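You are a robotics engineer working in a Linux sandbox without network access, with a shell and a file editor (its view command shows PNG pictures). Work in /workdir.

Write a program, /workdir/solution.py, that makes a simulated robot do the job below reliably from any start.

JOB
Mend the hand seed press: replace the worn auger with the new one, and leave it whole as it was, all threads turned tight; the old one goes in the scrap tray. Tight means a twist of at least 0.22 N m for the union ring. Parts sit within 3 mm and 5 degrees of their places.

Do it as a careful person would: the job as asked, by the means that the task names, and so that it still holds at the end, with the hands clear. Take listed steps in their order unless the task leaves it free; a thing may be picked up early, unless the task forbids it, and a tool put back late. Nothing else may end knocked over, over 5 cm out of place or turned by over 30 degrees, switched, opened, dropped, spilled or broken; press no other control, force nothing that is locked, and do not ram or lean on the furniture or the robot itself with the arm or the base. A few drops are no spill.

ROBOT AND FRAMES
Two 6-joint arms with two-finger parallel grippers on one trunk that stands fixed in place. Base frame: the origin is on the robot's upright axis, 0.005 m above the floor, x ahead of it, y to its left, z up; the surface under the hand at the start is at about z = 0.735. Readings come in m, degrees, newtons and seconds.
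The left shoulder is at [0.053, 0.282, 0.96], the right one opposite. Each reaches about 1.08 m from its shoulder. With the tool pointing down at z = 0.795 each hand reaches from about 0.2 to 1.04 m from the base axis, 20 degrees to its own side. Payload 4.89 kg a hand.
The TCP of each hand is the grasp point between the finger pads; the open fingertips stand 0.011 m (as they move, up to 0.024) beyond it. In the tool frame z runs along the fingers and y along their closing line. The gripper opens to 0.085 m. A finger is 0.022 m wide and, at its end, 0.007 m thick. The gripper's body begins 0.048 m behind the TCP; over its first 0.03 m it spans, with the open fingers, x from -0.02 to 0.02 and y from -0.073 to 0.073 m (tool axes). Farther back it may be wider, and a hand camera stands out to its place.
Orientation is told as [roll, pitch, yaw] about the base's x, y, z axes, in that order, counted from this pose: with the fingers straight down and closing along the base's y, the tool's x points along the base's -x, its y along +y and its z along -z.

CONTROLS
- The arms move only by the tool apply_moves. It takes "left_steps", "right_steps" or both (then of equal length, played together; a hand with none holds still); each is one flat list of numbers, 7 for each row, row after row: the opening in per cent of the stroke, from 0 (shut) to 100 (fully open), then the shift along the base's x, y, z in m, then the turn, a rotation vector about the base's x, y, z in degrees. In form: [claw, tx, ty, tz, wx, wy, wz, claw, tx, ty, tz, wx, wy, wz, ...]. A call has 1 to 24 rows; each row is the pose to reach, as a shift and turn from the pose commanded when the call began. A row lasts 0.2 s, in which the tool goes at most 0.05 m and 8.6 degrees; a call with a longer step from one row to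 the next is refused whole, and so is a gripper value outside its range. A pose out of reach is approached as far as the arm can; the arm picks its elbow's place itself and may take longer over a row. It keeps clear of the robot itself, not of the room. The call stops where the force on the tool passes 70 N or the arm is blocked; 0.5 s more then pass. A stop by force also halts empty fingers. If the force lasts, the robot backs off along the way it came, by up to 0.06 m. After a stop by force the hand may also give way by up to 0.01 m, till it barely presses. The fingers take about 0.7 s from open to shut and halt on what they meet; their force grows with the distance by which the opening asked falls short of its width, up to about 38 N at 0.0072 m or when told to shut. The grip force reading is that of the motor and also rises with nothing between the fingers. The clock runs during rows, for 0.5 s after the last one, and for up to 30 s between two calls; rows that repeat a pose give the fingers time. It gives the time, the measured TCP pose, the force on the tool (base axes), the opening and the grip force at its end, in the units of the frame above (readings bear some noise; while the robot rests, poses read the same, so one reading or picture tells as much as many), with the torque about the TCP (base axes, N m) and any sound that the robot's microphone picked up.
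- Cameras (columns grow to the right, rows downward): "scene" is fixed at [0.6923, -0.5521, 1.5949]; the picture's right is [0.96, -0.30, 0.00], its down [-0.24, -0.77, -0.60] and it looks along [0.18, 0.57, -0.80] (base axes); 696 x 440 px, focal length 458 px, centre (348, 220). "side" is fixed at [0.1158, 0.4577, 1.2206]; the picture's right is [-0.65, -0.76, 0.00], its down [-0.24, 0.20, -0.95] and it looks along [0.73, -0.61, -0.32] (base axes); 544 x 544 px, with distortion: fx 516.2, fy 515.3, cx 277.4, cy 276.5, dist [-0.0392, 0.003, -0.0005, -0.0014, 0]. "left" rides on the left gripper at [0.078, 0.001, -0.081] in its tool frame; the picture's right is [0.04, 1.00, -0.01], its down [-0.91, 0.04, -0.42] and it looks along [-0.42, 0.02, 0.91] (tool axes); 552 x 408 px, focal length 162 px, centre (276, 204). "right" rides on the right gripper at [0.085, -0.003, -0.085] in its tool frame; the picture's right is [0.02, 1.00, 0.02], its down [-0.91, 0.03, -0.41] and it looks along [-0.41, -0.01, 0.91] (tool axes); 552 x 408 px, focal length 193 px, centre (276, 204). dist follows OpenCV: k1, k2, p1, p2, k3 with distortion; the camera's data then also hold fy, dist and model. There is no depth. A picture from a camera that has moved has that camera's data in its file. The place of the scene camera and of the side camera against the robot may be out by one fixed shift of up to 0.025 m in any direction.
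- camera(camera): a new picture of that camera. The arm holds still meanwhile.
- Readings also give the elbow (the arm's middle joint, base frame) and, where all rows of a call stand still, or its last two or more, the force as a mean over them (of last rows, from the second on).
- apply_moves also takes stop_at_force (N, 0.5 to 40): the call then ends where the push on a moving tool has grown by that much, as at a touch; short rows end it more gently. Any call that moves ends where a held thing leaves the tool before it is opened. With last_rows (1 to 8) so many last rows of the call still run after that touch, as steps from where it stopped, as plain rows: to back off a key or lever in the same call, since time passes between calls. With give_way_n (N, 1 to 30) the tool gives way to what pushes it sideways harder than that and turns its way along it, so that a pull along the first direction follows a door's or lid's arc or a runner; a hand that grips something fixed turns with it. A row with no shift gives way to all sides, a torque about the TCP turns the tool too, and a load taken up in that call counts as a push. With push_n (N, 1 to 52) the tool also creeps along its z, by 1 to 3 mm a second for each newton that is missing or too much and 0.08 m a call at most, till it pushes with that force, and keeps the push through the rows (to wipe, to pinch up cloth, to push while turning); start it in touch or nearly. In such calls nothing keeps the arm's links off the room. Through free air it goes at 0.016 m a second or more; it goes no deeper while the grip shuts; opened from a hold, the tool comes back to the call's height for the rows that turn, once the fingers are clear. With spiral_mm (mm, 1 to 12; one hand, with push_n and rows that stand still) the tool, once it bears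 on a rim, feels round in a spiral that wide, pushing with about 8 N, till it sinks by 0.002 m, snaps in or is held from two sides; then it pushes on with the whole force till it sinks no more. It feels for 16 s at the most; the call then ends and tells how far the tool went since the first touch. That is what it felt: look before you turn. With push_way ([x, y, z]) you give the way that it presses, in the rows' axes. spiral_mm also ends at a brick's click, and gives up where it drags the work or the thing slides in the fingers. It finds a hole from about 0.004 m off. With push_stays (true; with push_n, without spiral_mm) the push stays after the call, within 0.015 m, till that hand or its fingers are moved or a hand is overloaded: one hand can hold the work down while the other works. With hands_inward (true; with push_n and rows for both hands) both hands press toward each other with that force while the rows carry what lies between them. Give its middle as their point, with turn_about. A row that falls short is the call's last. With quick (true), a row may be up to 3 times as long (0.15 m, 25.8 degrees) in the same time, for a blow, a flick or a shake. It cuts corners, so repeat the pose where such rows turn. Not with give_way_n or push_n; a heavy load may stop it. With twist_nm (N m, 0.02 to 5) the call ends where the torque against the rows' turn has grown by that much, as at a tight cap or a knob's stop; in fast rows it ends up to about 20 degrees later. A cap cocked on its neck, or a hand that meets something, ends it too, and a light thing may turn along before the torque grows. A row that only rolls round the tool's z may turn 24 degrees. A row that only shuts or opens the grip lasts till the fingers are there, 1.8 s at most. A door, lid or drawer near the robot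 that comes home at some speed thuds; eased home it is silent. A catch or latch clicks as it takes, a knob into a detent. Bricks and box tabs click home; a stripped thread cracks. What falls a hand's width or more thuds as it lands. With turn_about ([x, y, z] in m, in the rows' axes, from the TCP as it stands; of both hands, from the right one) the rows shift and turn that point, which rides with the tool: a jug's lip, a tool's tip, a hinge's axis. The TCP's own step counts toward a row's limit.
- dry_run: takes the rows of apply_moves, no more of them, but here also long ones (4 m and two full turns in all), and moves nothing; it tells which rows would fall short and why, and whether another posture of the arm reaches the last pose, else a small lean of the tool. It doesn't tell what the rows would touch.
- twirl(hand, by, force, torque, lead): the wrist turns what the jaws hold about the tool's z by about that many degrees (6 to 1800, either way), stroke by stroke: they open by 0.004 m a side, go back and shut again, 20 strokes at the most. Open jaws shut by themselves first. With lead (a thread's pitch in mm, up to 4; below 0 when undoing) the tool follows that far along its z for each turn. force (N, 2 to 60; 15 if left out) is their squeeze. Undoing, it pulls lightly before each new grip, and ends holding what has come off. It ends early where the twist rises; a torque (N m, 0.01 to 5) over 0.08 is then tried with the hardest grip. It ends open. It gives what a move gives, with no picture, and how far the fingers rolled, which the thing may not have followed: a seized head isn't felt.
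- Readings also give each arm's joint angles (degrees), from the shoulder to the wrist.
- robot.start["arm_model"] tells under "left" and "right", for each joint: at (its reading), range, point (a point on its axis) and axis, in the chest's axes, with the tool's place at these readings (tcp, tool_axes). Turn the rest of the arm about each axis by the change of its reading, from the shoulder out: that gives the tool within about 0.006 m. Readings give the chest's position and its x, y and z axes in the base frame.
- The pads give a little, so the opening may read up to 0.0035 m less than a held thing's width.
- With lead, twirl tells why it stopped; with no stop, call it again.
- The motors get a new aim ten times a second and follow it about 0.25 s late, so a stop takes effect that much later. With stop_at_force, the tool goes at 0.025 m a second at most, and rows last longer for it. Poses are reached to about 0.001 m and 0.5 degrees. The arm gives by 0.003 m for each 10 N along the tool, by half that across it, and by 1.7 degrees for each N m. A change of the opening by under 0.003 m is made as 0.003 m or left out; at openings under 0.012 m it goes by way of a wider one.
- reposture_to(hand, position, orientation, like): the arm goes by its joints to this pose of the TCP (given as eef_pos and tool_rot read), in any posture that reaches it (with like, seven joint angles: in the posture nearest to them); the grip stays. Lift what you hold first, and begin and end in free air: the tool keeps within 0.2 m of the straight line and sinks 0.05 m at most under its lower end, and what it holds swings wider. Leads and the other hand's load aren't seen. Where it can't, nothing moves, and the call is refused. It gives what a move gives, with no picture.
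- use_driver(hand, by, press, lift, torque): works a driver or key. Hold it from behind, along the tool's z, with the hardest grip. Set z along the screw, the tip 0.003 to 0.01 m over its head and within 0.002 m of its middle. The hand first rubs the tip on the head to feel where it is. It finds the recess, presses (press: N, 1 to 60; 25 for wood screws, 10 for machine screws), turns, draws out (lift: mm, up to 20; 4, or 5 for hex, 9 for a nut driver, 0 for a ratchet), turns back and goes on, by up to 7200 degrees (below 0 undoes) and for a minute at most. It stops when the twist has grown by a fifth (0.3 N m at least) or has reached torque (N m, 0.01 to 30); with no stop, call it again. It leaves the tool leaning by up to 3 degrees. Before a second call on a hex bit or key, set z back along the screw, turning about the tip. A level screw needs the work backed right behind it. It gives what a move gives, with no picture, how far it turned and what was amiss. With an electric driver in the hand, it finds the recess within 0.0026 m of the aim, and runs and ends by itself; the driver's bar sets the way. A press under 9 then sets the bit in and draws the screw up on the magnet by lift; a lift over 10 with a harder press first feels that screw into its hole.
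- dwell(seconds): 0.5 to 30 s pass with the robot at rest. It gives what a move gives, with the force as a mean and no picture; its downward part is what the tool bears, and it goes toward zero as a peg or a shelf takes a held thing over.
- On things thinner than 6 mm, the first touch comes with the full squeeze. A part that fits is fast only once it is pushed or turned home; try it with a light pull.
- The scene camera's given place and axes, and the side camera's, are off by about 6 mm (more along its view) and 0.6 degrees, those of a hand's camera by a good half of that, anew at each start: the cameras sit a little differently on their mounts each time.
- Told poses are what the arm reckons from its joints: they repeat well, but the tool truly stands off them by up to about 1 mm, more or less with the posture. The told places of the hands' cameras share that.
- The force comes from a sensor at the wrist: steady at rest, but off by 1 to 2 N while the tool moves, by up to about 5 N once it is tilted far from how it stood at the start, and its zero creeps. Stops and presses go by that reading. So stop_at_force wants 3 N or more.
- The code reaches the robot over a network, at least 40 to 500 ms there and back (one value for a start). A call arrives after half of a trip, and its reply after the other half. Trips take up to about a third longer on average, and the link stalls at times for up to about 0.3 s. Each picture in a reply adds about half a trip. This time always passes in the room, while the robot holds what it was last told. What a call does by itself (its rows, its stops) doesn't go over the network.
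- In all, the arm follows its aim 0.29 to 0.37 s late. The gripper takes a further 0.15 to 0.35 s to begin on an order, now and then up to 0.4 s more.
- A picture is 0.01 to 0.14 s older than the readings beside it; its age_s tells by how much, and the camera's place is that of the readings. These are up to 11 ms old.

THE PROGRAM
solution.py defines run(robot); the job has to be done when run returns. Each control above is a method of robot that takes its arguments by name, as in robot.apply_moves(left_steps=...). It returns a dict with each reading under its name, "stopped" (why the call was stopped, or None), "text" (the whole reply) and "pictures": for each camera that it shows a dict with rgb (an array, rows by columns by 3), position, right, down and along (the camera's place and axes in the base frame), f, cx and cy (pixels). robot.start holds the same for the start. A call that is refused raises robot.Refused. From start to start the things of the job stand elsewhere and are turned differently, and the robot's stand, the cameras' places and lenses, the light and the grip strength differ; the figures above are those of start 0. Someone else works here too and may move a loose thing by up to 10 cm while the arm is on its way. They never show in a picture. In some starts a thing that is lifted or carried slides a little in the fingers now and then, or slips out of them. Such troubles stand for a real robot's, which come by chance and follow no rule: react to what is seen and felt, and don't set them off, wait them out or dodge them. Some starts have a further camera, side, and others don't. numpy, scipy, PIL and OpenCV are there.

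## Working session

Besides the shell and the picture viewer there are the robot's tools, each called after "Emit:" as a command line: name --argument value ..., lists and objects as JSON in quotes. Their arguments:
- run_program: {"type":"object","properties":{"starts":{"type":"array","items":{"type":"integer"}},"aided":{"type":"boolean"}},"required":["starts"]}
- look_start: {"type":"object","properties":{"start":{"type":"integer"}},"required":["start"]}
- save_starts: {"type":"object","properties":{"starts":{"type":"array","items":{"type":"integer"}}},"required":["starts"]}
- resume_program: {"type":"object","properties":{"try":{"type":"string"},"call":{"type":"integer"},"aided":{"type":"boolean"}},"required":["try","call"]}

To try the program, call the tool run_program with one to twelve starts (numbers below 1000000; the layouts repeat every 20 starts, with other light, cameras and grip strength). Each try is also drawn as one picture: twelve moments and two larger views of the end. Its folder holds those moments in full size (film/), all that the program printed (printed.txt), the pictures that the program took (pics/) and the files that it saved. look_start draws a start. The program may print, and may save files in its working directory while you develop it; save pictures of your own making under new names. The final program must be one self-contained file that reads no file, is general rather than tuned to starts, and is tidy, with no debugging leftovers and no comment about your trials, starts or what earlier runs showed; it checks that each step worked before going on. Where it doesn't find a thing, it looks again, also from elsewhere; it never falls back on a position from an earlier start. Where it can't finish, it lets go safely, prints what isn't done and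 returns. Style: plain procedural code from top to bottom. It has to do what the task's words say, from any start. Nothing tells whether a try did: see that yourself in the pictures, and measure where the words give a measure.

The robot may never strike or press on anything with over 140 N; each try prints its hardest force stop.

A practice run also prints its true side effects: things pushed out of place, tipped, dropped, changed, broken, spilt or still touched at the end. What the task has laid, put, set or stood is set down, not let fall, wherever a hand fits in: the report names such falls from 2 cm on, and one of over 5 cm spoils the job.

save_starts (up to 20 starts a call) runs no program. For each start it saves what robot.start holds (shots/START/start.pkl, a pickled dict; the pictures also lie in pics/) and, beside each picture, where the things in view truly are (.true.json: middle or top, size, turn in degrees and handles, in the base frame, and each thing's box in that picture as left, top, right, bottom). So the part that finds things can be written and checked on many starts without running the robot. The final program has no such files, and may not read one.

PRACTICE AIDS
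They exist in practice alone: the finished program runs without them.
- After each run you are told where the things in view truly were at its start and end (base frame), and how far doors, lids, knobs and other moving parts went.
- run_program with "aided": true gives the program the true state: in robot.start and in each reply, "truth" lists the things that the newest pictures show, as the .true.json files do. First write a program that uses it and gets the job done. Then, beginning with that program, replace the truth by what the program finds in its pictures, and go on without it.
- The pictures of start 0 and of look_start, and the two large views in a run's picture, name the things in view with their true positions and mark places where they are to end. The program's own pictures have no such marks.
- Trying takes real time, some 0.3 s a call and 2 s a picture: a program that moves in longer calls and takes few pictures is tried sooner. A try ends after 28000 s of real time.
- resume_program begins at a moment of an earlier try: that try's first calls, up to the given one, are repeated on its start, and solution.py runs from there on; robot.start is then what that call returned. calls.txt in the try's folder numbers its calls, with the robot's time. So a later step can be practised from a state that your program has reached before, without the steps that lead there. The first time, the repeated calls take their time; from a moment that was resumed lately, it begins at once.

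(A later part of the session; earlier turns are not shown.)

```bash
cd /workdir/runs; grep -v '^[0-9]' 015_start1/log.txt; grep -v '^[0-9]' 015_start5/log.txt; grep -n "" 015_start1/log.txt | sed -n '/PIC 22/,/PIC 28/p' | cut -c1-190
```

```text
# find_press [0.55] [-0.1  0.3] s -0.000 z 0.3
# find_leaflet [0.58] [ 0.8651 -0.0239  0.1591  0.4617 29.0949]
# find_tray [0.59] True [0.4 0.2 0.3] -0.2
# spot_part [0.54] new auger [-2.6 -3.7 -2.7] tilt 0.0/0
# free_sweep [] right [-25.  85.]
# press_levels [0.37 0.26] [-0.8 -0.6]
# slot_turn [] -166.5 29.5
# refine_part [0.28] barrel [0.3 0.9 0.8] tilt 0.8/0
# refine_part [0.23] barrel [0.5 1.  0.8] tilt 0.6/0
   INHAND first 298.5 press barrel [-1.3 -0.1  2.3] tilt 0 yaw -88.0 tool [ 0.6667  0.0708  0.9574 30.2545  0.1269 50.6002] gap 0.0328
# refine_part [0.48] worn auger [0.4 0.7 0.3] tilt 0.9/0
# refine_part [0.44] worn auger [0.7 0.7 0.3] tilt 1.0/0
   INHAND first 336.8 worn auger [10.5  0.1 16.7] tilt 0 yaw -88.0 tool [  0.6595   0.0766   0.9341 -19.8344   0.1121  55.9002] gap 0.022
# check_hold [0.38] worn auger hold [-0.6  0.   0.3] err [ 0.6 -0.2 -1.1] 91
# find_tray [0.47] True [  7.5 -14.1   0.3] -1.1
# refine_part [0.23] new auger [ 0.2 -1.3 -2.7] tilt 0.8/0
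# refine_part [0.24] new auger [ 0.3 -1.  -2.7] tilt 1.0/0
   INHAND first 391.8 new auger [ 9.8 -0.1 13.2] tilt 0 yaw -180.0 tool [ 0.7861  0.1409  0.926  -9.7955 -0.5712 50.6035] gap 0.0216
# free_sweep [] left [-74.  36.]
# check_hold [0.33] new auger hold [-3.4 -0.4  0.1] err [0.1 0.  0.6] 1
# lower_onto_press [] True 10.7
# check_hold [0.33] barrel hold [-0.   0.2 -0.3] err [ 1.2 -0.2  0.3] 0
# slot_turn [] -164.4 30.6
# lower_onto_press [] True 0.4
# free_sweep [] right [-25.  85.]
# wind_up_ring [] True -14
# press_levels [0.35 0.25] [-0.9  0.6]
# refine_part [0.36] worn auger [-0.2  0.9 -1. ] tilt 89.6/90
# find_tray [0.57] True [0.6 0.1 0.3] -0.3
The press is mended.
# find_press [0.53] [-1.3  0.7] s 0.000 z -0.2
# find_leaflet [0.68] [ 0.9155 -0.0992 13.2732  0.3944 28.1598]
# find_tray [0.6] True [-0.1  1.9 -0.2] -0.2
# spot_part [0.56] new auger [-1.8 -2.2 -2.7] tilt 0.0/0
# free_sweep [] right [-36.  74.]
# press_levels [0.43 0.35] [-0.9  1. ]
# slot_turn [] -169.2 32.8
# refine_part [0.27] barrel [-0.4  0.6  0.1] tilt 0.9/0
# refine_part [0.27] barrel [0.1 0.8 0.1] tilt 0.8/0
   INHAND first 246.8 press barrel [-1.6  0.   1.7] tilt 0 yaw -94.0 tool [ 0.7468 -0.0398  0.9648 19.9331  0.1888 51.0004] gap 0.0335
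# refine_part [0.49] worn auger [-0.2  0.4 -0.3] tilt 0.3/0
# refine_part [0.44] worn auger [ 0.1  0.4 -0.3] tilt 0.4/0
   INHAND first 280.0 worn auger [ 9.1  0.2 17.4] tilt 0 yaw -94.0 tool [  0.7428  -0.0343   0.9404 -25.1454  -0.1725  54.9004] gap 0.0224
# check_hold [0.33] worn auger hold [-1.6  0.2 -0.3] err [ 0.9 -0.1  0.3] 90
# find_tray [0.45] True [-4.3 -3.  -0.2] 0.8
# refine_part [0.3] new auger [-0.7 -1.3 -2.7] tilt 0.3/0
# refine_part [0.28] new auger [-1.1 -0.3 -2.7] tilt 0.3/0
   INHAND first 326.8 new auger [ 8.4 -0.1 14.8] tilt 0 yaw 38.0 tool [ 0.7283  0.1731  0.932  -9.7521 -0.1299 49.5002] gap 0.0224
# free_sweep [] left [-80.  30.]
# check_hold [0.37] new auger hold [-5.3  0.2  1. ] err [-0.8  0.3  1.8] 1
# lower_onto_press [] True 13.3
# check_hold [0.37] barrel hold [-0.3  0.4  0.1] err [0.5 0.  0.2] 1
# slot_turn [] -168.5 31.5
# lower_onto_press [] True 0.4
# free_sweep [] right [-36.  74.]
# wind_up_ring [] True 17
# press_levels [0.46 0.38] [-0.9  0.4]
# refine_part [0.39] worn auger [-1.7  0.4  0.4] tilt 89.3/90
# find_tray [0.36] False
# find_tray [0.55] True [-1.2  0.6 -0.2] 0.3
The press is mended.
173:157 382.1 PIC 22 take left
174:# refine_part [0.24] new auger [ 0.3 -1.  -2.7] tilt 1.0/0
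175:158 384.8 l fit_new_auger/take [0.7875, 0.1396, 0.8358] [-0.8, -50.5, -9.1] F [-2.7, -2.1, 2.5] M [0.29, 0.05, 0.23] g 0.0562 0.1
176:159 387.0 l fit_new_auger/take/set_jaws [0.7877, 0.1396, 0.836] [-0.7, -50.7, -9.2] F [-2.2, -1.3, 1.9] M [0.36, 0.03, 0.23] g 0.0216 24.9
177:160 391.8 l fit_new_auger/take/feel [0.7861, 0.1409, 0.926] [-0.9, -50.6, -9.1] F [-1.6, -2.0, -1.0] M [0.27, 0.08, 0.19] g 0.0216 25.8
178:   INHAND first 391.8 new auger [ 9.8 -0.1 13.2] tilt 0 yaw -180.0 tool [ 0.7861  0.1409  0.926  -9.7955 -0.5712 50.6035] gap 0.0216
179:161 393.6 l fit_new_auger/take [0.7862, 0.1413, 0.9663] [-0.9, -50.6, -9.1] F [-2.4, -2.0, -1.1] M [0.29, -0.04, 0.19] g 0.0216 25.2
180:# free_sweep [] left [-74.  36.]
181:162 396.5 l fit_new_auger/hover_over_press/travel [0.6669, 0.0763, 1.0011] [-0.4, -50.3, -61.5] F [-0.7, -3.1, -1.8] M [0.37, -0.02, 0.2] g 0.0216 24.7
182:163 396.5 PIC 23 hover_over_press left
183:164 398.8 l fit_new_auger/hover_over_press/travel [0.6677, 0.0774, 0.9711] [0.3, -49.9, -74.0] F [-1.0, -3.2, -2.4] M [0.3, -0.09, 0.19] g 0.0216 25.2
184:165 398.8 PIC 24 hover_over_press left
185:# check_hold [0.33] new auger hold [-3.4 -0.4  0.1] err [0.1 0.  0.6] 1
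186:166 402.6 l fit_new_auger/lower_onto_press [0.6677, 0.0766, 0.9273] [-0.3, -49.6, -73.5] F [-0.7, -3.0, -1.3] M [0.38, -0.03, 0.16] g 0.0216 24.7
187:167 408.4 l fit_new_auger/lower_onto_press/feel [0.6678, 0.0763, 0.8568] [-0.3, -49.5, -73.5] F [-0.6, -3.2, -1.7] M [0.34, -0.04, 0.15] g 0.0216 24.9
188:168 410.2 l fit_new_auger/lower_onto_press/feel [0.6679, 0.076, 0.8525] [0.0, -49.9, -73.9] F [-1.8, -4.0, -0.6] M [0.32, -0.01, 0.19] g 0.0216 25.0 stopped in row 5 (left hand): TOUCH t
189:# lower_onto_press [] True 10.7
190:169 412.7 l fit_new_auger [0.6666, 0.0762, 0.8531] [0.3, -49.8, -58.4] F [-1.6, -4.9, 5.9] M [0.24, -0.05, 0.25] g 0.0216 24.7
191:170 415.2 l fit_new_auger [0.6655, 0.0757, 0.8531] [0.0, -49.8, -42.0] F [1.4, -3.6, 4.2] M [0.22, -0.21, 0.27] g 0.0216 24.6
192:171 417.7 l fit_new_auger [0.6651, 0.0745, 0.8525] [-0.4, -49.5, -25.6] F [1.4, -2.9, 2.8] M [0.33, -0.23, 0.29] g 0.0216 24.7
193:172 420.2 l fit_new_auger [0.6641, 0.073, 0.85] [0.0, -49.4, -9.9] F [-1.6, -2.0, 0.4] M [0.3, 0.13, 0.22] g 0.0216 24.1
194:173 422.8 l fit_new_auger [0.6648, 0.072, 0.845] [-0.1, -49.7, 5.5] F [0.8, -1.2, 6.1] M [0.23, -0.03, -0.19] g 0.022 24.5
195:174 424.4 l fit_new_auger/feel [0.6646, 0.072, 0.844] [0.1, -49.7, 5.7] F [-2.3, -2.1, -0.8] M [0.26, 0.04, 0.15] g 0.022 24.7 stopped in row 4 (left hand): TOUCH th
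196:175 427.5 l fit_new_auger [0.6644, 0.073, 0.8445] [0.2, -49.6, -2.5] F [-2.4, -1.4, -1.0] M [0.24, -0.01, 0.1] g 0.0216 24.9
197:176 429.5 l fit_new_auger/release/set_jaws [0.6636, 0.0731, 0.8448] [0.2, -49.6, -2.5] F [-2.3, -2.1, 1.9] M [0.3, 0.01, 0.18] g 0.0518 0.0
198:177 431.8 l fit_new_auger/release [0.603, 0.0759, 0.8962] [0.2, -49.6, -2.5] F [-2.1, -1.7, 2.5] M [0.27, 0.1, 0.15] g 0.0518 0.0
199:178 435.1 l free_hand/park/travel [0.5002, 0.4198, 1.0426] [-0.2, 0.3, 0.1] F [-0.7, -1.5, -0.2] M [0.24, -0.11, 0.0] g 0.0518 0.0
200:179 440.9 r refit_barrel/hover_over_press/travel [0.6583, 0.0237, 1.0407] [0.0, -50.0, 16.4] F [-1.2, 0.6, -3.0] M [-0.01, 0.24, -0.09] g 0.0328 24.2
201:180 442.6 r refit_barrel/hover_over_press/travel [0.666, 0.0717, 1.0449] [0.1, -49.8, 17.8] F [-1.4, 0.0, -4.0] M [0.06, 0.12, -0.05] g 0.0328 25.2
202:181 442.6 PIC 25 hover_over_press right
203:182 444.9 r refit_barrel/hover_over_press/travel [0.6667, 0.071, 1.0161] [0.1, -50.2, 30.1] F [-0.1, 0.8, -3.5] M [-0.04, 0.28, -0.08] g 0.0328 25.1
204:183 444.9 PIC 26 hover_over_press right
205:# check_hold [0.33] barrel hold [-0.   0.2 -0.3] err [ 1.2 -0.2  0.3] 0
206:# slot_turn [] -164.4 30.6
207:184 447.5 r refit_barrel/lower_onto_press [0.666, 0.0713, 0.975] [0.2, -50.2, 27.9] F [-0.7, 1.1, -3.7] M [-0.05, 0.2, -0.13] g 0.0328 24.5
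208:185 453.3 r refit_barrel/lower_onto_press/feel [0.6664, 0.0713, 0.9038] [0.2, -50.2, 27.8] F [-0.5, 0.7, -2.6] M [-0.03, 0.27, -0.07] g 0.0328 25.2
209:186 457.1 r refit_barrel/lower_onto_press/feel [0.6667, 0.0707, 0.868] [0.0, -50.3, 28.0] F [-0.9, 0.9, -1.9] M [0.04, 0.21, -0.07] g 0.0328 24.6 stopped in row 15 (right hand): TOUCH 
210:# lower_onto_press [] True 0.4
211:187 459.0 r refit_barrel/release/set_jaws [0.6671, 0.0712, 0.8682] [0.0, -50.3, 28.0] F [-0.6, 0.9, 0.8] M [-0.02, 0.17, -0.11] g 0.0637 0.1
212:188 461.4 r refit_barrel/release [0.6125, 0.0423, 0.9195] [0.0, -50.3, 28.0] F [-0.7, 0.5, 1.4] M [0.01, 0.2, -0.08] g 0.0637 0.0
213:# free_sweep [] right [-25.  85.]
214:189 462.9 r tighten_ring/go_to_ring/travel [0.6095, 0.0378, 0.8821] [-0.2, -51.1, 30.3] F [-0.4, 0.2, 1.5] M [0.02, 0.25, -0.03] g 0.0853 0.1
215:190 462.9 PIC 27 go_to_ring right
216:191 468.1 r tighten_ring/go_to_ring/feel [0.6633, 0.0695, 0.8314] [-0.2, -51.1, 30.3] F [-0.8, 0.8, 1.1] M [-0.03, 0.17, -0.11] g 0.0853 0.1
217:192 469.8 r tighten_ring/swing_round_ring/set_jaws [0.6632, 0.0695, 0.8315] [-0.2, -51.1, 30.3] F [-0.8, 0.7, 1.1] M [-0.01, 0.16, -0.09] g 0.0752 0.0
218:193 472.5 r tighten_ring/swing_round_ring [0.6689, 0.0666, 0.8321] [0.3, -51.1, 84.6] F [2.5, 0.5, -0.1] M [0.1, 0.26, 0.33] g 0.0752 0.1
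219:194 473.9 r tighten_ring/swing_round_ring [0.6688, 0.0667, 0.832] [0.2, -51.1, 84.6] F [2.7, 0.5, -0.2] M [0.11, 0.28, 0.34] g 0.0752 0.1
220:195 476.3 r tighten_ring/grip_ring/set_jaws [0.6686, 0.0666, 0.8317] [0.0, -51.0, 85.1] F [2.8, 1.6, -0.2] M [0.22, 0.28, 0.34] g 0.0569 24.8
221:196 478.6 r tighten_ring/turn_ring [0.6662, 0.0674, 0.8313] [0.0, -51.0, 57.6] F [2.8, 0.2, 0.7] M [0.0, 0.4, 0.15] g 0.0569 24.8
222:197 480.9 r tighten_ring/turn_ring [0.6641, 0.0695, 0.8312] [0.1, -51.1, 30.2] F [0.2, 0.2, 2.3] M [-0.08, 0.35, -0.1] g 0.0569 24.4
223:198 483.2 r tighten_ring/turn_ring [0.6635, 0.072, 0.8313] [0.0, -50.8, 2.4] F [-2.6, 0.1, 2.0] M [-0.01, 0.26, -0.03] g 0.0569 24.3
224:199 485.5 r tighten_ring/turn_ring [0.6638, 0.0748, 0.8308] [0.0, -50.8, -24.8] F [-2.7, -1.9, 2.2] M [0.22, 0.12, 0.2] g 0.0569 24.4
225:200 487.5 r tighten_ring/swing_round_ring/set_jaws [0.6638, 0.0748, 0.8308] [0.0, -50.8, -24.8] F [-2.5, -0.7, 1.4] M [0.14, 0.06, 0.2] g 0.0756 0.1
226:201 491.6 r tighten_ring/swing_round_ring [0.6682, 0.0666, 0.8312] [-0.6, -51.0, 85.6] F [2.7, 0.0, -0.3] M [0.17, 0.28, 0.34] g 0.0756 0.0
227:202 493.0 r tighten_ring/swing_round_ring [0.6683, 0.0666, 0.8311] [0.2, -51.2, 84.9] F [2.6, -0.1, -0.5] M [0.21, 0.26, 0.35] g 0.0756 0.0
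228:203 495.5 r tighten_ring/grip_ring/set_jaws [0.6684, 0.0665, 0.8311] [0.0, -51.2, 85.0] F [1.3, 0.4, 0.7] M [0.12, 0.23, 0.3] g 0.0554 24.4
229:204 497.9 r tighten_ring/turn_ring [0.6657, 0.0672, 0.8311] [0.1, -51.0, 57.3] F [1.7, -0.3, 0.3] M [0.06, 0.38, 0.2] g 0.0554 25.2
230:205 500.2 r tighten_ring/turn_ring [0.6638, 0.0695, 0.8309] [0.1, -51.1, 30.0] F [-0.4, -0.6, 2.1] M [-0.01, 0.32, -0.01] g 0.0554 25.0
231:206 502.6 r tighten_ring/turn_ring [0.6631, 0.0723, 0.8308] [0.1, -51.1, 2.5] F [-0.5, 0.4, 1.7] M [0.04, 0.05, -0.03] g 0.0554 24.5
232:207 504.9 r tighten_ring/turn_ring [0.6636, 0.0749, 0.8305] [0.2, -51.0, -25.3] F [-2.8, 0.0, 3.5] M [0.18, 0.08, 0.14] g 0.0554 24.2
233:208 506.7 r tighten_ring/swing_round_ring/set_jaws [0.6636, 0.0749, 0.8305] [0.2, -51.0, -25.4] F [-2.7, 0.4, 2.0] M [0.06, 0.11, 0.08] g 0.0752 0.1
234:209 510.8 r tighten_ring/swing_round_ring [0.6685, 0.0668, 0.8302] [0.0, -51.0, 85.3] F [2.2, 0.1, 0.1] M [0.12, 0.23, 0.3] g 0.0752 0.2
235:210 512.2 r tighten_ring/swing_round_ring [0.6685, 0.0668, 0.8301] [0.0, -50.9, 85.2] F [2.2, -0.1, 0.2] M [0.12, 0.23, 0.29] g 0.0752 0.0
236:211 514.7 r tighten_ring/grip_ring/set_jaws [0.6685, 0.0665, 0.8301] [-0.1, -50.9, 85.3] F [2.8, 0.6, 0.3] M [0.24, 0.28, 0.4] g 0.0572 24.3
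237:212 517.1 r tighten_ring/turn_ring [0.6658, 0.0673, 0.8301] [-0.1, -51.0, 57.5] F [1.9, 1.0, 0.5] M [0.08, 0.12, 0.01] g 0.0572 24.7
238:213 519.4 r tighten_ring/turn_ring [0.6638, 0.0693, 0.83] [-0.1, -51.0, 30.2] F [-0.8, -0.1, 1.4] M [-0.09, 0.3, -0.08] g 0.0572 24.6
239:214 521.7 r tighten_ring/turn_ring [0.6627, 0.0722, 0.8299] [-0.1, -51.0, 2.4] F [-2.5, 0.9, 1.1] M [-0.04, 0.24, -0.02] g 0.0572 24.8
240:215 524.1 r tighten_ring/turn_ring [0.6635, 0.0751, 0.8295] [0.1, -50.9, -25.2] F [-2.2, 0.6, 2.2] M [0.14, 0.02, 0.13] g 0.0572 24.6
241:216 525.9 r tighten_ring/swing_round_ring/set_jaws [0.6635, 0.0751, 0.8295] [0.1, -50.9, -25.2] F [-2.8, 0.5, 1.6] M [0.04, 0.05, 0.09] g 0.0756 0.0
242:217 530.0 r tighten_ring/swing_round_ring [0.6681, 0.0658, 0.8297] [-0.3, -51.0, 85.2] F [2.6, 0.6, -0.4] M [0.14, 0.26, 0.33] g 0.0756 0.1
243:218 531.3 r tighten_ring/swing_round_ring [0.6682, 0.0658, 0.8295] [-0.3, -51.0, 85.1] F [2.8, 0.6, -0.8] M [0.18, 0.27, 0.35] g 0.0756 0.0
244:219 533.9 r tighten_ring/grip_ring/set_jaws [0.6684, 0.0658, 0.8296] [-0.3, -51.0, 85.1] F [1.7, 0.6, -0.6] M [0.1, 0.06, 0.39] g 0.0569 25.1
245:220 536.2 r tighten_ring/turn_ring [0.6654, 0.0667, 0.8294] [-0.3, -51.1, 58.1] F [0.5, -0.9, 1.0] M [0.03, 0.47, 0.21] g 0.0569 25.4
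246:221 538.5 r tighten_ring/turn_ring [0.6631, 0.069, 0.8293] [-0.2, -51.1, 30.2] F [-3.1, 2.2, 0.5] M [0.04, 0.16, 0.03] g 0.0569 24.9
247:222 540.8 r tighten_ring/turn_ring [0.6623, 0.0721, 0.8292] [-0.2, -51.0, 2.7] F [-5.4, 2.2, 1.9] M [0.08, 0.12, 0.05] g 0.0569 25.0
248:223 543.1 r tighten_ring/turn_ring [0.6631, 0.075, 0.8288] [-0.2, -50.8, -24.6] F [-6.7, 2.6, 1.5] M [0.12, 0.12, 0.1] g 0.0569 24.7
249:224 545.8 r tighten_ring/swing_round_ring/set_jaws [0.6631, 0.075, 0.8288] [-0.3, -50.8, -24.6] F [-2.6, 0.7, 1.3] M [0.01, 0.05, 0.04] g 0.0756 0.0
250:225 550.0 r tighten_ring/swing_round_ring [0.6695, 0.0662, 0.8287] [0.4, -51.2, 84.7] F [2.3, 0.5, -0.4] M [0.15, 0.25, 0.29] g 0.0756 0.0
251:226 551.3 r tighten_ring/swing_round_ring [0.6695, 0.0662, 0.8286] [0.4, -51.1, 84.7] F [2.3, 0.6, -0.3] M [0.14, 0.24, 0.3] g 0.0756 0.0
252:227 553.8 r tighten_ring/grip_ring/set_jaws [0.6684, 0.0665, 0.8288] [0.3, -51.0, 84.8] F [3.7, 0.7, -0.3] M [0.27, 0.53, 0.34] g 0.0551 24.7
253:228 556.1 r tighten_ring/turn_ring [0.6659, 0.0674, 0.8284] [0.3, -51.1, 57.5] F [3.0, 0.8, 0.7] M [0.01, 0.25, 0.11] g 0.0551 24.6
254:229 558.5 r tighten_ring/turn_ring [0.664, 0.0694, 0.8285] [0.3, -51.0, 29.9] F [0.8, 2.4, 2.2] M [0.01, 0.36, 0.0] g 0.0551 24.9
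255:230 560.8 r tighten_ring/turn_ring [0.663, 0.0722, 0.8282] [0.4, -50.9, 2.2] F [-0.3, 0.9, 2.6] M [0.14, 0.15, 0.05] g 0.0551 25.0
256:231 563.2 r tighten_ring/turn_ring [0.6636, 0.0749, 0.828] [0.4, -50.8, -25.2] F [-3.4, 0.0, 1.8] M [0.12, -0.08, 0.16] g 0.0551 24.9
257:232 564.9 r tighten_ring/swing_round_ring/set_jaws [0.6636, 0.0749, 0.828] [0.4, -50.8, -25.3] F [-3.1, 0.0, 1.8] M [0.08, 0.05, 0.13] g 0.0752 0.0
258:233 569.1 r tighten_ring/swing_round_ring [0.6686, 0.0656, 0.8286] [0.1, -51.1, 85.1] F [2.3, -0.1, -0.3] M [0.18, 0.25, 0.31] g 0.0752 0.1
259:234 570.4 r tighten_ring/swing_round_ring [0.6687, 0.0657, 0.8285] [0.1, -51.1, 85.0] F [2.4, -0.3, -0.5] M [0.21, 0.27, 0.32] g 0.0752 0.1
260:235 573.0 r tighten_ring/grip_ring/set_jaws [0.6684, 0.0658, 0.8286] [0.2, -51.0, 85.0] F [4.2, -0.4, -0.3] M [0.32, 0.52, 0.36] g 0.0569 25.1
261:236 575.3 r tighten_ring/turn_ring [0.6655, 0.0668, 0.8286] [0.2, -51.2, 57.6] F [1.8, 0.0, 3.2] M [0.01, 0.35, 0.18] g 0.0569 24.6
262:237 577.7 r tighten_ring/turn_ring [0.6634, 0.0692, 0.8287] [0.3, -51.1, 29.8] F [0.1, 1.7, 5.8] M [-0.06, 0.31, -0.03] g 0.0569 24.2
263:238 580.0 r tighten_ring/turn_ring [0.6624, 0.0723, 0.8283] [0.3, -50.9, 2.2] F [-3.6, 2.4, 5.6] M [0.04, 0.21, 0.05] g 0.0569 24.7
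264:239 582.4 r tighten_ring/turn_ring [0.663, 0.0752, 0.8282] [0.2, -50.8, -25.2] F [-5.8, 1.3, 4.2] M [0.35, -0.02, 0.15] g 0.0569 24.7
265:240 585.0 r tighten_ring/swing_round_ring/set_jaws [0.663, 0.0752, 0.8282] [0.3, -50.9, -25.3] F [-2.9, 0.1, 1.4] M [0.06, 0.04, 0.12] g 0.0756 0.0
266:241 589.1 r tighten_ring/swing_round_ring [0.6691, 0.0659, 0.828] [-0.3, -51.1, 85.3] F [2.2, -0.1, 0.0] M [0.13, 0.24, 0.3] g 0.0756 0.1
267:242 590.4 r tighten_ring/swing_round_ring [0.6691, 0.0659, 0.8278] [-0.3, -51.1, 85.2] F [2.2, 0.2, 0.1] M [0.11, 0.25, 0.3] g 0.0756 0.1
268:243 592.9 r tighten_ring/grip_ring/set_jaws [0.6686, 0.0662, 0.8279] [-0.1, -51.1, 85.1] F [2.1, -0.7, 1.2] M [-0.01, 0.24, 0.31] g 0.0572 24.6
269:244 595.3 r tighten_ring/turn_ring [0.6656, 0.0672, 0.8276] [-0.1, -51.1, 57.8] F [2.4, 0.3, 2.5] M [0.11, 0.26, 0.18] g 0.0572 25.2
270:245 597.7 r tighten_ring/turn_ring [0.6636, 0.0694, 0.8276] [-0.1, -51.1, 30.2] F [1.4, 1.3, 5.8] M [-0.09, 0.31, -0.03] g 0.0572 24.9
271:246 600.0 r tighten_ring/turn_ring [0.6628, 0.0722, 0.8275] [-0.2, -51.2, 2.9] F [-1.1, 1.8, 6.0] M [-0.1, 0.31, -0.12] g 0.0572 24.7
272:247 602.4 r tighten_ring/turn_ring [0.6634, 0.075, 0.8271] [-0.1, -51.1, -24.6] F [-2.6, 0.8, 5.2] M [0.07, 0.15, 0.12] g 0.0572 24.4
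273:248 604.1 r tighten_ring/swing_round_ring/set_jaws [0.6634, 0.075, 0.8263] [-0.1, -51.1, -24.7] F [-2.7, 0.3, 1.6] M [0.06, 0.07, 0.11] g 0.0756 0.0
274:249 608.2 r tighten_ring/swing_round_ring [0.6687, 0.0663, 0.8276] [-0.2, -51.0, 85.1] F [2.4, 0.2, 0.5] M [0.08, 0.25, 0.31] g 0.0756 0.1
275:250 609.5 r tighten_ring/swing_round_ring [0.6687, 0.0662, 0.8275] [-0.2, -51.0, 85.0] F [2.6, 0.2, 0.4] M [0.08, 0.27, 0.32] g 0.0756 0.0
276:251 611.8 r tighten_ring/grip_ring/set_jaws [0.6685, 0.0663, 0.8273] [-0.1, -51.0, 85.0] F [3.6, 0.0, 0.2] M [0.12, 0.34, 0.38] g 0.0554 24.5
277:252 614.2 r tighten_ring/turn_ring [0.6659, 0.0671, 0.8268] [0.0, -51.1, 57.6] F [2.0, -0.3, 0.6] M [0.04, 0.3, 0.19] g 0.0554 24.8
278:253 616.7 r tighten_ring/turn_ring [0.6636, 0.0693, 0.8269] [0.0, -51.1, 30.0] F [0.1, -0.2, 2.6] M [-0.06, 0.35, -0.09] g 0.0554 24.4
279:254 619.1 r tighten_ring/turn_ring [0.6629, 0.0722, 0.8267] [0.1, -51.2, 2.4] F [-2.3, -0.8, 5.2] M [0.04, 0.23, 0.08] g 0.0554 25.1
280:255 621.4 r tighten_ring/turn_ring [0.6634, 0.0748, 0.8264] [0.2, -51.1, -25.0] F [-3.1, -0.3, 5.3] M [0.1, 0.09, 0.2] g 0.0554 24.7
281:256 623.2 r tighten_ring/swing_round_ring/set_jaws [0.6633, 0.0747, 0.826] [0.2, -51.1, -25.0] F [-2.8, 0.8, 1.6] M [0.01, 0.06, 0.06] g 0.0752 0.2
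282:257 627.3 r tighten_ring/swing_round_ring [0.6689, 0.0652, 0.8263] [-0.3, -50.7, 85.3] F [3.0, 0.0, -0.2] M [0.18, 0.33, 0.37] g 0.0752 0.2
283:258 628.7 r tighten_ring/swing_round_ring [0.6692, 0.0664, 0.8266] [-0.3, -50.7, 85.2] F [3.2, 0.0, -0.1] M [0.16, 0.34, 0.4] g 0.0752 0.1
284:259 631.6 r tighten_ring/grip_ring/set_jaws [0.6685, 0.0668, 0.8267] [-0.1, -50.8, 85.2] F [2.8, 0.1, 0.4] M [0.06, 0.33, 0.41] g 0.0569 24.9
285:260 633.9 r tighten_ring/turn_ring [0.6657, 0.0676, 0.8265] [-0.1, -50.9, 57.7] F [2.3, -0.6, 1.2] M [0.04, 0.42, 0.21] g 0.0569 24.6
286:261 636.2 r tighten_ring/turn_ring [0.664, 0.0695, 0.8265] [0.0, -50.9, 30.1] F [1.3, 1.1, 1.9] M [0.03, 0.23, 0.01] g 0.0569 24.5
287:262 638.6 r tighten_ring/turn_ring [0.6633, 0.0721, 0.8263] [0.0, -50.9, 2.6] F [-1.4, -0.1, 2.4] M [0.09, 0.11, -0.02] g 0.0569 24.5
288:263 640.9 r tighten_ring/turn_ring [0.6638, 0.0748, 0.8262] [0.3, -51.0, -25.1] F [-2.5, 0.4, 2.0] M [0.06, 0.12, 0.15] g 0.0569 24.6
289:264 642.7 r tighten_ring/swing_round_ring/set_jaws [0.6638, 0.0748, 0.8262] [0.2, -51.0, -25.1] F [-3.0, 0.3, 1.7] M [0.06, 0.06, 0.11] g 0.0752 0.1
290:265 646.9 r tighten_ring/swing_round_ring [0.6689, 0.066, 0.8257] [-0.3, -50.9, 85.2] F [2.8, 0.2, 0.2] M [0.11, 0.3, 0.35] g 0.0752 0.1
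291:266 648.2 r tighten_ring/swing_round_ring [0.6684, 0.0662, 0.8255] [-0.1, -50.8, 85.0] F [2.5, 1.0, 0.1] M [0.04, 0.28, 0.33] g 0.0752 0.1
292:267 650.7 r tighten_ring/grip_ring/set_jaws [0.6686, 0.0661, 0.8255] [-0.2, -50.8, 85.1] F [2.6, 0.2, 0.2] M [0.06, 0.34, 0.39] g 0.0572 24.8
293:268 653.0 r tighten_ring/turn_ring [0.6657, 0.067, 0.8254] [-0.2, -50.9, 57.6] F [1.9, -0.4, 0.9] M [-0.01, 0.43, 0.14] g 0.0572 24.9
294:269 655.5 r tighten_ring/turn_ring [0.6634, 0.0693, 0.825] [-0.1, -51.0, 30.0] F [1.0, 0.1, 2.2] M [0.05, 0.25, 0.01] g 0.0572 24.6
295:270 657.9 r tighten_ring/turn_ring [0.6626, 0.0721, 0.825] [-0.1, -50.9, 2.5] F [-1.9, -0.2, 1.4] M [0.13, 0.02, 0.07] g 0.0572 24.8
296:271 660.2 r tighten_ring/turn_ring [0.6632, 0.0752, 0.8248] [-0.1, -50.8, -24.7] F [-3.5, 0.0, 1.6] M [0.14, 0.09, 0.13] g 0.0572 24.5
297:272 662.1 r tighten_ring/swing_round_ring/set_jaws [0.6632, 0.0752, 0.8248] [0.0, -50.8, -24.7] F [-2.8, 0.3, 1.7] M [0.05, 0.06, 0.1] g 0.0756 0.0
298:273 666.3 r tighten_ring/swing_round_ring [0.6685, 0.066, 0.825] [0.3, -51.2, 84.6] F [2.9, 0.6, 0.2] M [0.06, 0.31, 0.36] g 0.0756 0.1
299:274 667.6 r tighten_ring/swing_round_ring [0.6685, 0.0661, 0.8251] [0.3, -51.1, 84.5] F [3.0, 0.7, 0.5] M [0.02, 0.32, 0.37] g 0.0756 0.0
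300:275 670.1 r tighten_ring/grip_ring/set_jaws [0.6685, 0.0661, 0.8251] [0.2, -51.1, 84.7] F [2.4, -0.3, 0.8] M [-0.03, 0.27, 0.32] g 0.0554 24.6
301:276 672.5 r tighten_ring/turn_ring [0.6658, 0.0672, 0.825] [0.2, -51.1, 57.5] F [1.7, 0.2, 0.6] M [0.05, 0.37, 0.2] g 0.0554 24.4
302:277 674.8 r tighten_ring/turn_ring [0.6637, 0.0691, 0.8247] [0.2, -51.0, 29.9] F [0.8, 0.6, 1.5] M [0.08, 0.21, 0.02] g 0.0554 24.2
303:278 677.1 r tighten_ring/turn_ring [0.6629, 0.0722, 0.8246] [0.2, -50.9, 2.3] F [-1.8, 1.1, 1.1] M [0.0, 0.04, -0.13] g 0.0554 24.6
304:279 679.5 r tighten_ring/turn_ring [0.6634, 0.0749, 0.8244] [0.2, -50.9, -25.2] F [-3.3, 0.2, 2.7] M [0.15, 0.12, 0.14] g 0.0554 24.4
305:280 681.5 r tighten_ring/swing_round_ring/set_jaws [0.6634, 0.0749, 0.8244] [0.2, -50.9, -25.3] F [-3.3, 0.2, 1.8] M [0.08, 0.04, 0.13] g 0.0752 0.1
306:281 685.6 r tighten_ring/swing_round_ring [0.6682, 0.066, 0.8251] [-0.3, -51.1, 85.4] F [3.3, 0.6, 0.1] M [0.1, 0.34, 0.42] g 0.0752 0.1
307:282 686.9 r tighten_ring/swing_round_ring [0.6686, 0.0668, 0.8247] [-0.1, -51.1, 85.2] F [2.8, 0.2, -0.1] M [0.16, 0.29, 0.37] g 0.0752 0.0
308:283 689.4 r tighten_ring/grip_ring/set_jaws [0.6683, 0.0669, 0.8248] [-0.1, -51.1, 85.3] F [-1.0, 1.0, 1.0] M [0.08, 0.23, 0.35] g 0.0569 25.1
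309:284 691.8 r tighten_ring/turn_ring [0.6659, 0.0676, 0.8246] [0.0, -51.1, 57.4] F [0.9, 1.0, 0.3] M [0.06, 0.31, 0.19] g 0.0569 24.0
310:285 694.1 r tighten_ring/turn_ring [0.6641, 0.0697, 0.8246] [0.0, -51.2, 30.0] F [0.2, 0.7, 1.2] M [0.05, 0.2, 0.01] g 0.0569 24.8
311:286 696.4 r tighten_ring/turn_ring [0.6636, 0.0722, 0.8244] [0.0, -51.1, 3.1] F [-2.0, -1.2, 0.9] M [0.11, 0.04, 0.27] g 0.0569 24.7
312:287 699.1 r tighten_ring/turn_ring [0.6639, 0.0747, 0.8243] [-0.3, -51.1, -23.8] F [0.5, -1.5, 2.2] M [-0.06, 0.06, 0.59] g 0.0551 21.7
313:288 700.8 r tighten_ring/swing_round_ring/set_jaws [0.6638, 0.0749, 0.8241] [-0.3, -51.1, -24.8] F [-2.8, 0.6, 1.1] M [0.03, 0.03, 0.08] g 0.0752 0.0
314:289 705.0 r tighten_ring/swing_round_ring [0.6692, 0.066, 0.8241] [0.0, -50.9, 85.0] F [2.4, 0.1, 0.0] M [0.15, 0.26, 0.31] g 0.0752 0.0
315:290 706.3 r tighten_ring/swing_round_ring [0.6683, 0.0663, 0.824] [0.0, -50.9, 84.9] F [2.8, -0.3, 0.4] M [0.14, 0.3, 0.37] g 0.0752 0.1
316:291 708.8 r tighten_ring/grip_ring/set_jaws [0.6685, 0.0662, 0.8241] [-0.2, -50.9, 85.1] F [3.5, -0.6, 0.2] M [0.22, 0.3, 0.4] g 0.0572 24.7
317:292 710.0 r tighten_ring/turn_ring [0.6686, 0.0675, 0.8241] [0.1, -50.8, 84.0] F [3.3, 3.8, 0.3] M [0.23, 0.4, -0.01] g 0.0572 25.0 stopped in row 2 (right hand): the torque grew by the 
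318:293 711.8 r wind_up_ring/swing_round_ring/set_jaws [0.6683, 0.0664, 0.824] [0.1, -50.8, 84.5] F [2.6, 0.6, -0.6] M [0.15, 0.27, 0.34] g 0.0749 0.0
319:294 714.9 r tighten_ring/wind_up_ring/swing_round_ring [0.6624, 0.0702, 0.8245] [0.1, -51.1, 14.1] F [-1.0, 0.5, 1.4] M [0.02, 0.23, -0.08] g 0.0749 0.1
320:295 716.2 r tighten_ring/wind_up_ring/swing_round_ring [0.6624, 0.0704, 0.8244] [0.1, -51.1, 13.7] F [-1.1, 0.3, 1.2] M [0.04, 0.21, -0.07] g 0.0749 0.0
321:296 717.5 r wind_up_ring/swing_round_ring/set_jaws [0.6625, 0.0704, 0.8245] [0.1, -51.1, 13.7] F [-1.1, 0.4, 0.9] M [0.04, 0.18, -0.06] g 0.0749 0.1
322:297 719.7 r tighten_ring/wind_up_ring/swing_round_ring [0.6645, 0.0673, 0.8242] [-0.4, -51.3, 48.5] F [0.8, 0.3, 1.1] M [0.01, 0.29, 0.07] g 0.0749 0.1
323:298 721.1 r tighten_ring/wind_up_ring/swing_round_ring [0.6644, 0.0675, 0.8243] [-0.6, -50.8, 48.6] F [0.8, 0.2, 0.9] M [0.05, 0.27, 0.08] g 0.0749 0.0
324:299 723.4 r wind_up_ring/grip_ring/set_jaws [0.6644, 0.0675, 0.8243] [-0.5, -50.8, 48.6] F [0.6, 1.3, 0.8] M [0.1, 0.12, 0.04] g 0.0572 24.9
325:300 725.0 r tighten_ring/wind_up_ring/turn_ring [0.6643, 0.0676, 0.8243] [-0.6, -50.8, 48.0] F [1.9, 0.1, 0.9] M [0.02, 0.15, 0.38] g 0.0572 25.0
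326:301 726.5 r tighten_ring/wind_up_ring/turn_ring [0.6644, 0.0678, 0.8244] [-0.5, -50.7, 46.7] F [1.8, 0.7, 1.4] M [-0.07, 0.25, 0.45] g 0.0569 24.5
327:302 728.0 r tighten_ring/wind_up_ring/turn_ring [0.6647, 0.0682, 0.8245] [-0.3, -50.7, 44.3] F [1.5, 2.4, 1.9] M [0.03, 0.19, 0.14] g 0.0565 24.0
328:303 729.5 r tighten_ring/wind_up_ring/turn_ring [0.6644, 0.068, 0.8245] [-0.4, -50.7, 42.8] F [-0.8, -1.3, 1.1] M [0.02, 0.3, 0.2] g 0.0565 23.8
329:304 731.1 r tighten_ring/wind_up_ring/turn_ring [0.6646, 0.0685, 0.8246] [-0.3, -50.7, 41.4] F [2.0, 1.1, 2.1] M [0.01, 0.3, 0.12] g 0.0565 22.7
330:305 732.6 r tighten_ring/wind_up_ring/turn_ring [0.6649, 0.0687, 0.8247] [-0.3, -50.8, 39.9] F [2.6, 2.2, 1.1] M [0.06, 0.21, 0.19] g 0.0562 21.5
331:306 734.2 r tighten_ring/wind_up_ring/turn_ring [0.6642, 0.0685, 0.8248] [-0.2, -50.8, 38.3] F [-0.1, 0.4, 3.9] M [0.0, 0.33, 0.15] g 0.0554 21.5
332:307 735.7 r tighten_ring/wind_up_ring/turn_ring [0.6634, 0.068, 0.8246] [0.1, -50.9, 36.9] F [0.7, 0.2, 1.6] M [0.04, 0.29, 0.45] g 0.0551 21.2
333:308 737.2 r tighten_ring/wind_up_ring/turn_ring [0.6637, 0.0685, 0.8246] [0.1, -50.9, 35.8] F [-1.9, 2.8, 1.1] M [-0.06, 0.18, 0.57] g 0.0554 21.0
334:# wind_up_ring [] True -14
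335:309 739.0 r leave_ring/swing_round_ring/set_jaws [0.6636, 0.0688, 0.8245] [0.0, -50.9, 34.8] F [-0.3, 0.3, 0.4] M [0.06, 0.16, -0.05] g 0.0752 0.0
336:310 740.3 r tighten_ring/leave_ring/swing_round_ring [0.6639, 0.0688, 0.8246] [0.0, -50.9, 30.2] F [-0.6, 0.4, 1.1] M [0.03, 0.19, -0.07] g 0.0752 0.0
337:311 741.8 r tighten_ring/leave_ring/swing_round_ring [0.6639, 0.0688, 0.8245] [0.0, -50.9, 30.2] F [-0.6, 0.6, 1.2] M [0.01, 0.21, -0.08] g 0.0752 0.0
338:312 743.9 r tighten_ring/leave_ring [0.6097, 0.0383, 0.8741] [0.0, -50.9, 30.2] F [0.1, 0.9, 1.1] M [-0.01, 0.27, -0.07] g 0.0752 0.1
339:313 743.9 PIC 28 tighten_ring right
```

Emit:
run_program --starts '[0,3,6,8,10,12,14,21,24,25,30,31]' --aided true

```text
start 0: the program ran to its end; ended at 566 s after 256 calls; force stops 0; side effects: none; picture: runs/016_start0/film.png
truly, at the start (base frame, m): new auger middle [0.795, 0.256, 0.818], turned -170.0 degrees; press barrel middle [0.774, 0.044, 0.869], turned -89.0 degrees; union ring middle [0.774, 0.044, 0.812], turned -89.0 degrees; scrap top [0.703, -0.181, 0.739], turned -119.0 degrees; scrap tray middle [0.703, -0.181, 0.751], turned -119.0 degrees
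truly, at the end (base frame, m): new auger middle [0.774, 0.045, 0.825], turned 180.0 degrees; press barrel middle [0.774, 0.044, 0.869], turned -92.0 degrees; union ring middle [0.774, 0.044, 0.812], turned 4.0 degrees; worn auger middle [0.695, -0.181, 0.751], turned -30.0 degrees; scrap top [0.703, -0.181, 0.739], turned -119.0 degrees; auger holder middle [0.77, 0.288, 0.76], turned -53.0 degrees
   MOVED 277.2 worn auger [0.699, -0.183, 0.756] [0.693, -0.18, 0.75] -30.0 -30.0 90
The press is mended.

start 3: the program ran to its end; ended at 553 s after 265 calls; force stops 0; side effects: none; picture: runs/016_start3/film.png
truly, at the start (base frame, m): new auger middle [0.829, 0.149, 0.827], turned 118.0 degrees; press barrel middle [0.744, -0.066, 0.876], turned -94.0 degrees; union ring middle [0.744, -0.066, 0.821], turned -94.0 degrees; scrap top [0.71, -0.315, 0.749], turned -102.0 degrees
truly, at the end (base frame, m): new auger middle [0.744, -0.066, 0.833], turned 88.0 degrees; press barrel middle [0.743, -0.066, 0.876], turned -91.0 degrees; union ring middle [0.744, -0.066, 0.821], turned -64.0 degrees; worn auger middle [0.705, -0.324, 0.761], turned -13.0 degrees; scrap top [0.71, -0.315, 0.749], turned -102.0 degrees; scrap tray middle [0.71, -0.315, 0.763], turned -102.0 degrees
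The press is mended.

start 6: the program ran to its end; ended at 542 s after 256 calls; force stops 0; side effects: none; picture: runs/016_start6/film.png
truly, at the start (base frame, m): new auger middle [0.926, 0.003, 0.812], turned 112.0 degrees; press barrel middle [0.793, -0.056, 0.856], turned -95.0 degrees; union ring middle [0.793, -0.056, 0.807], turned -95.0 degrees; scrap top [0.787, -0.275, 0.745], turned -87.0 degrees
truly, at the end (base frame, m): new auger middle [0.794, -0.056, 0.818], turned 85.0 degrees; press barrel middle [0.793, -0.056, 0.856], turned -99.0 degrees; union ring middle [0.793, -0.056, 0.807], turned 22.0 degrees; worn auger middle [0.78, -0.28, 0.756], turned 2.0 degrees; scrap top [0.787, -0.275, 0.745], turned -87.0 degrees
The press is mended.

start 8: the program ran to its end; ended at 405 s after 185 calls; force stops 0; side effects: none; picture: runs/016_start8/film.png
truly, at the start (base frame, m): new auger middle [0.791, 0.159, 0.819], turned -87.0 degrees; press barrel middle [0.786, 0.027, 0.863], turned -83.0 degrees; union ring middle [0.786, 0.027, 0.814], turned -83.0 degrees; scrap top [0.825, -0.177, 0.75], turned -125.0 degrees
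truly, at the end (base frame, m): new auger middle [0.791, 0.159, 0.819], turned -87.0 degrees; press barrel middle [0.625, 0.228, 0.796], turned -104.0 degrees; union ring middle [0.625, 0.228, 0.756], turned 25.0 degrees; worn auger middle [0.629, 0.03, 0.757], turned 179.0 degrees; scrap top [0.825, -0.177, 0.75], turned -125.0 degrees
Trouble: the barrel is stuck
Trouble: the left arm has no free way
Trouble: the left arm has no free way
Trouble: the left arm has no free way
Trouble: the left arm has no free way
Trouble: the left arm has no free way
Trouble: the left arm has no free way
Trouble: the left arm was stopped on its way (out of reach)
Not done: take out the worn auger; fit the new auger; put the barrel back; tighten the union ring; leave the worn auger in the scrap tray

start 10: the program ran to its end; ended at 584 s after 263 calls; force stops 0; side effects: none; picture: runs/016_start10/film.png
truly, at the start (base frame, m): new auger middle [0.801, 0.142, 0.822], turned -33.0 degrees; press barrel middle [0.805, -0.044, 0.87], turned -95.0 degrees; union ring middle [0.805, -0.044, 0.817], turned -95.0 degrees; scrap top [0.755, -0.256, 0.748], turned -79.0 degrees; scrap tray middle [0.755, -0.256, 0.763], turned -79.0 degrees
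truly, at the end (base frame, m): new auger middle [0.805, -0.044, 0.828], turned -95.0 degrees; press barrel middle [0.805, -0.044, 0.87], turned -94.0 degrees; union ring middle [0.805, -0.044, 0.817], turned -54.0 degrees; worn auger middle [0.748, -0.251, 0.76], turned 10.0 degrees; scrap top [0.755, -0.256, 0.748], turned -79.0 degrees
The press is mended.

start 12: the program ran to its end; ended at 612 s after 269 calls; force stops 0; side effects: none; picture: runs/016_start12/film.png
truly, at the start (base frame, m): new auger middle [0.795, 0.296, 0.816], turned -75.0 degrees; press barrel middle [0.813, 0.125, 0.863], turned -86.0 degrees; union ring middle [0.813, 0.125, 0.81], turned -86.0 degrees; scrap top [0.715, -0.129, 0.742], turned -80.0 degrees; auger holder middle [0.792, 0.334, 0.761], turned -85.0 degrees; scrap tray middle [0.715, -0.129, 0.755], turned -80.0 degrees
truly, at the end (base frame, m): new auger middle [0.813, 0.125, 0.822], turned -86.0 degrees; press barrel middle [0.813, 0.125, 0.863], turned -84.0 degrees; union ring middle [0.813, 0.125, 0.81], turned 72.0 degrees; worn auger middle [0.715, -0.144, 0.753], turned 10.0 degrees; scrap top [0.715, -0.129, 0.742], turned -80.0 degrees; auger holder middle [0.792, 0.334, 0.761], turned -85.0 degrees
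The press is mended.

start 14: the program ran to its end; ended at 748 s after 308 calls; force stops 0; side effects: none; picture: runs/016_start14/film.png
truly, at the start (base frame, m): new auger middle [0.763, 0.336, 0.808], turned 3.0 degrees; press barrel middle [0.804, 0.154, 0.852], turned -87.0 degrees; union ring middle [0.804, 0.154, 0.803], turned -87.0 degrees; scrap top [0.883, -0.08, 0.74], turned -127.0 degrees; auger holder middle [0.751, 0.369, 0.757], turned -70.0 degrees
truly, at the end (base frame, m): new auger middle [0.804, 0.153, 0.814], turned 3.0 degrees; press barrel middle [0.803, 0.153, 0.852], turned -107.0 degrees; union ring middle [0.804, 0.154, 0.803], turned -70.0 degrees; worn auger middle [0.89, -0.075, 0.75], turned 118.0 degrees; scrap top [0.883, -0.08, 0.74], turned -127.0 degrees; auger holder middle [0.751, 0.369, 0.757], turned -70.0 degrees
   INHAND CHANGED 456.0 press barrel [ 0.8 -0.2  3.3] tilt 1 yaw -103.0 tool [ 0.8022  0.1511  0.8577 33.1064  0.2571 50.0007] gap 0.0297
The press is mended.

start 21: the program ran to its end; ended at 672 s after 307 calls; force stops 0; side effects: none; picture: runs/016_start21/film.png
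truly, at the start (base frame, m): new auger middle [0.792, 0.14, 0.82], turned -179.0 degrees; press barrel middle [0.669, 0.072, 0.867], turned -88.0 degrees; union ring middle [0.669, 0.072, 0.814], turned -88.0 degrees; scrap top [0.665, -0.125, 0.746], turned -63.0 degrees; scrap tray middle [0.665, -0.125, 0.76], turned -63.0 degrees; auger holder middle [0.782, 0.176, 0.765], turned -75.0 degrees
truly, at the end (base frame, m): new auger middle [0.669, 0.072, 0.826], turned -178.0 degrees; press barrel middle [0.668, 0.072, 0.867], turned -88.0 degrees; union ring middle [0.669, 0.072, 0.814], turned -72.0 degrees; worn auger middle [0.671, -0.132, 0.757], turned 26.0 degrees; scrap top [0.665, -0.125, 0.746], turned -63.0 degrees
The press is mended.

start 24: the program ran to its end; ended at 586 s after 273 calls; force stops 0; side effects: none; picture: runs/016_start24/film.png
truly, at the start (base frame, m): new auger middle [0.732, 0.18, 0.814], turned 171.0 degrees; press barrel middle [0.755, 0.045, 0.861], turned -89.0 degrees; union ring middle [0.755, 0.045, 0.808], turned -89.0 degrees; scrap top [0.659, -0.179, 0.74], turned -124.0 degrees; auger holder middle [0.71, 0.211, 0.76], turned -54.0 degrees; scrap tray middle [0.659, -0.179, 0.753], turned -124.0 degrees
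truly, at the end (base frame, m): new auger middle [0.756, 0.045, 0.82], turned -176.0 degrees; press barrel middle [0.755, 0.046, 0.861], turned -79.0 degrees; union ring middle [0.755, 0.045, 0.808], turned 6.0 degrees; worn auger middle [0.648, -0.184, 0.751], turned -34.0 degrees; scrap top [0.659, -0.179, 0.74], turned -124.0 degrees; auger holder middle [0.71, 0.211, 0.76], turned -54.0 degrees
The press is mended.

start 25: the program ran to its end; ended at 667 s after 271 calls; force stops 0; side effects: none; picture: runs/016_start25/film.png
truly, at the start (base frame, m): new auger middle [0.733, 0.172, 0.826], turned 38.0 degrees; press barrel middle [0.75, -0.039, 0.875], turned -94.0 degrees; union ring middle [0.75, -0.039, 0.821], turned -94.0 degrees; scrap top [0.66, -0.269, 0.751], turned -146.0 degrees; scrap tray middle [0.66, -0.269, 0.764], turned -146.0 degrees; auger holder middle [0.753, 0.178, 0.771], turned -117.0 degrees
truly, at the end (base frame, m): new auger middle [0.75, -0.038, 0.833], turned -4.0 degrees; press barrel middle [0.749, -0.039, 0.875], turned -95.0 degrees; union ring middle [0.75, -0.039, 0.821], turned -50.0 degrees; worn auger middle [0.662, -0.275, 0.762], turned 123.0 degrees; scrap top [0.66, -0.269, 0.751], turned -146.0 degrees; scrap tray middle [0.66, -0.269, 0.764], turned -146.0 degrees
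   MOVED 331.6 worn auger [0.659, -0.27, 0.768] [0.662, -0.275, 0.762] 123.0 123.0 90
The press is mended.

start 30: the program ran to its end; ended at 647 s after 262 calls; force stops 0; side effects: none; picture: runs/016_start30/film.png
truly, at the start (base frame, m): new auger middle [0.801, 0.142, 0.822], turned -33.0 degrees; press barrel middle [0.805, -0.044, 0.87], turned -95.0 degrees; union ring middle [0.805, -0.044, 0.817], turned -95.0 degrees; scrap top [0.755, -0.256, 0.748], turned -79.0 degrees; scrap tray middle [0.755, -0.256, 0.763], turned -79.0 degrees
truly, at the end (base frame, m): new auger middle [0.805, -0.044, 0.828], turned -94.0 degrees; press barrel middle [0.804, -0.044, 0.87], turned -89.0 degrees; union ring middle [0.805, -0.044, 0.817], turned -54.0 degrees; worn auger middle [0.753, -0.246, 0.759], turned 13.0 degrees; scrap top [0.755, -0.256, 0.748], turned -79.0 degrees
The press is mended.

start 31: the program ran to its end; ended at 738 s after 308 calls; force stops 0; side effects: none; picture: runs/016_start31/film.png
truly, at the start (base frame, m): new auger middle [0.814, 0.251, 0.829], turned 173.0 degrees; press barrel middle [0.8, 0.102, 0.877], turned -90.0 degrees; union ring middle [0.8, 0.102, 0.823], turned -90.0 degrees; scrap top [0.845, -0.088, 0.753], turned -76.0 degrees; auger holder middle [0.813, 0.29, 0.773], turned -90.0 degrees; scrap tray middle [0.845, -0.088, 0.766], turned -76.0 degrees
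truly, at the end (base frame, m): new auger middle [0.8, 0.102, 0.835], turned -180.0 degrees; press barrel middle [0.8, 0.102, 0.877], turned -95.0 degrees; union ring middle [0.8, 0.102, 0.823], turned -92.0 degrees; worn auger middle [0.838, -0.093, 0.764], turned 13.0 degrees; scrap top [0.845, -0.088, 0.753], turned -76.0 degrees; auger holder middle [0.813, 0.29, 0.773], turned -90.0 degrees
   MOVED 357.9 worn auger [0.847, -0.091, 0.764] [0.838, -0.093, 0.764] 13.0 13.0 90
The press is mended.
```

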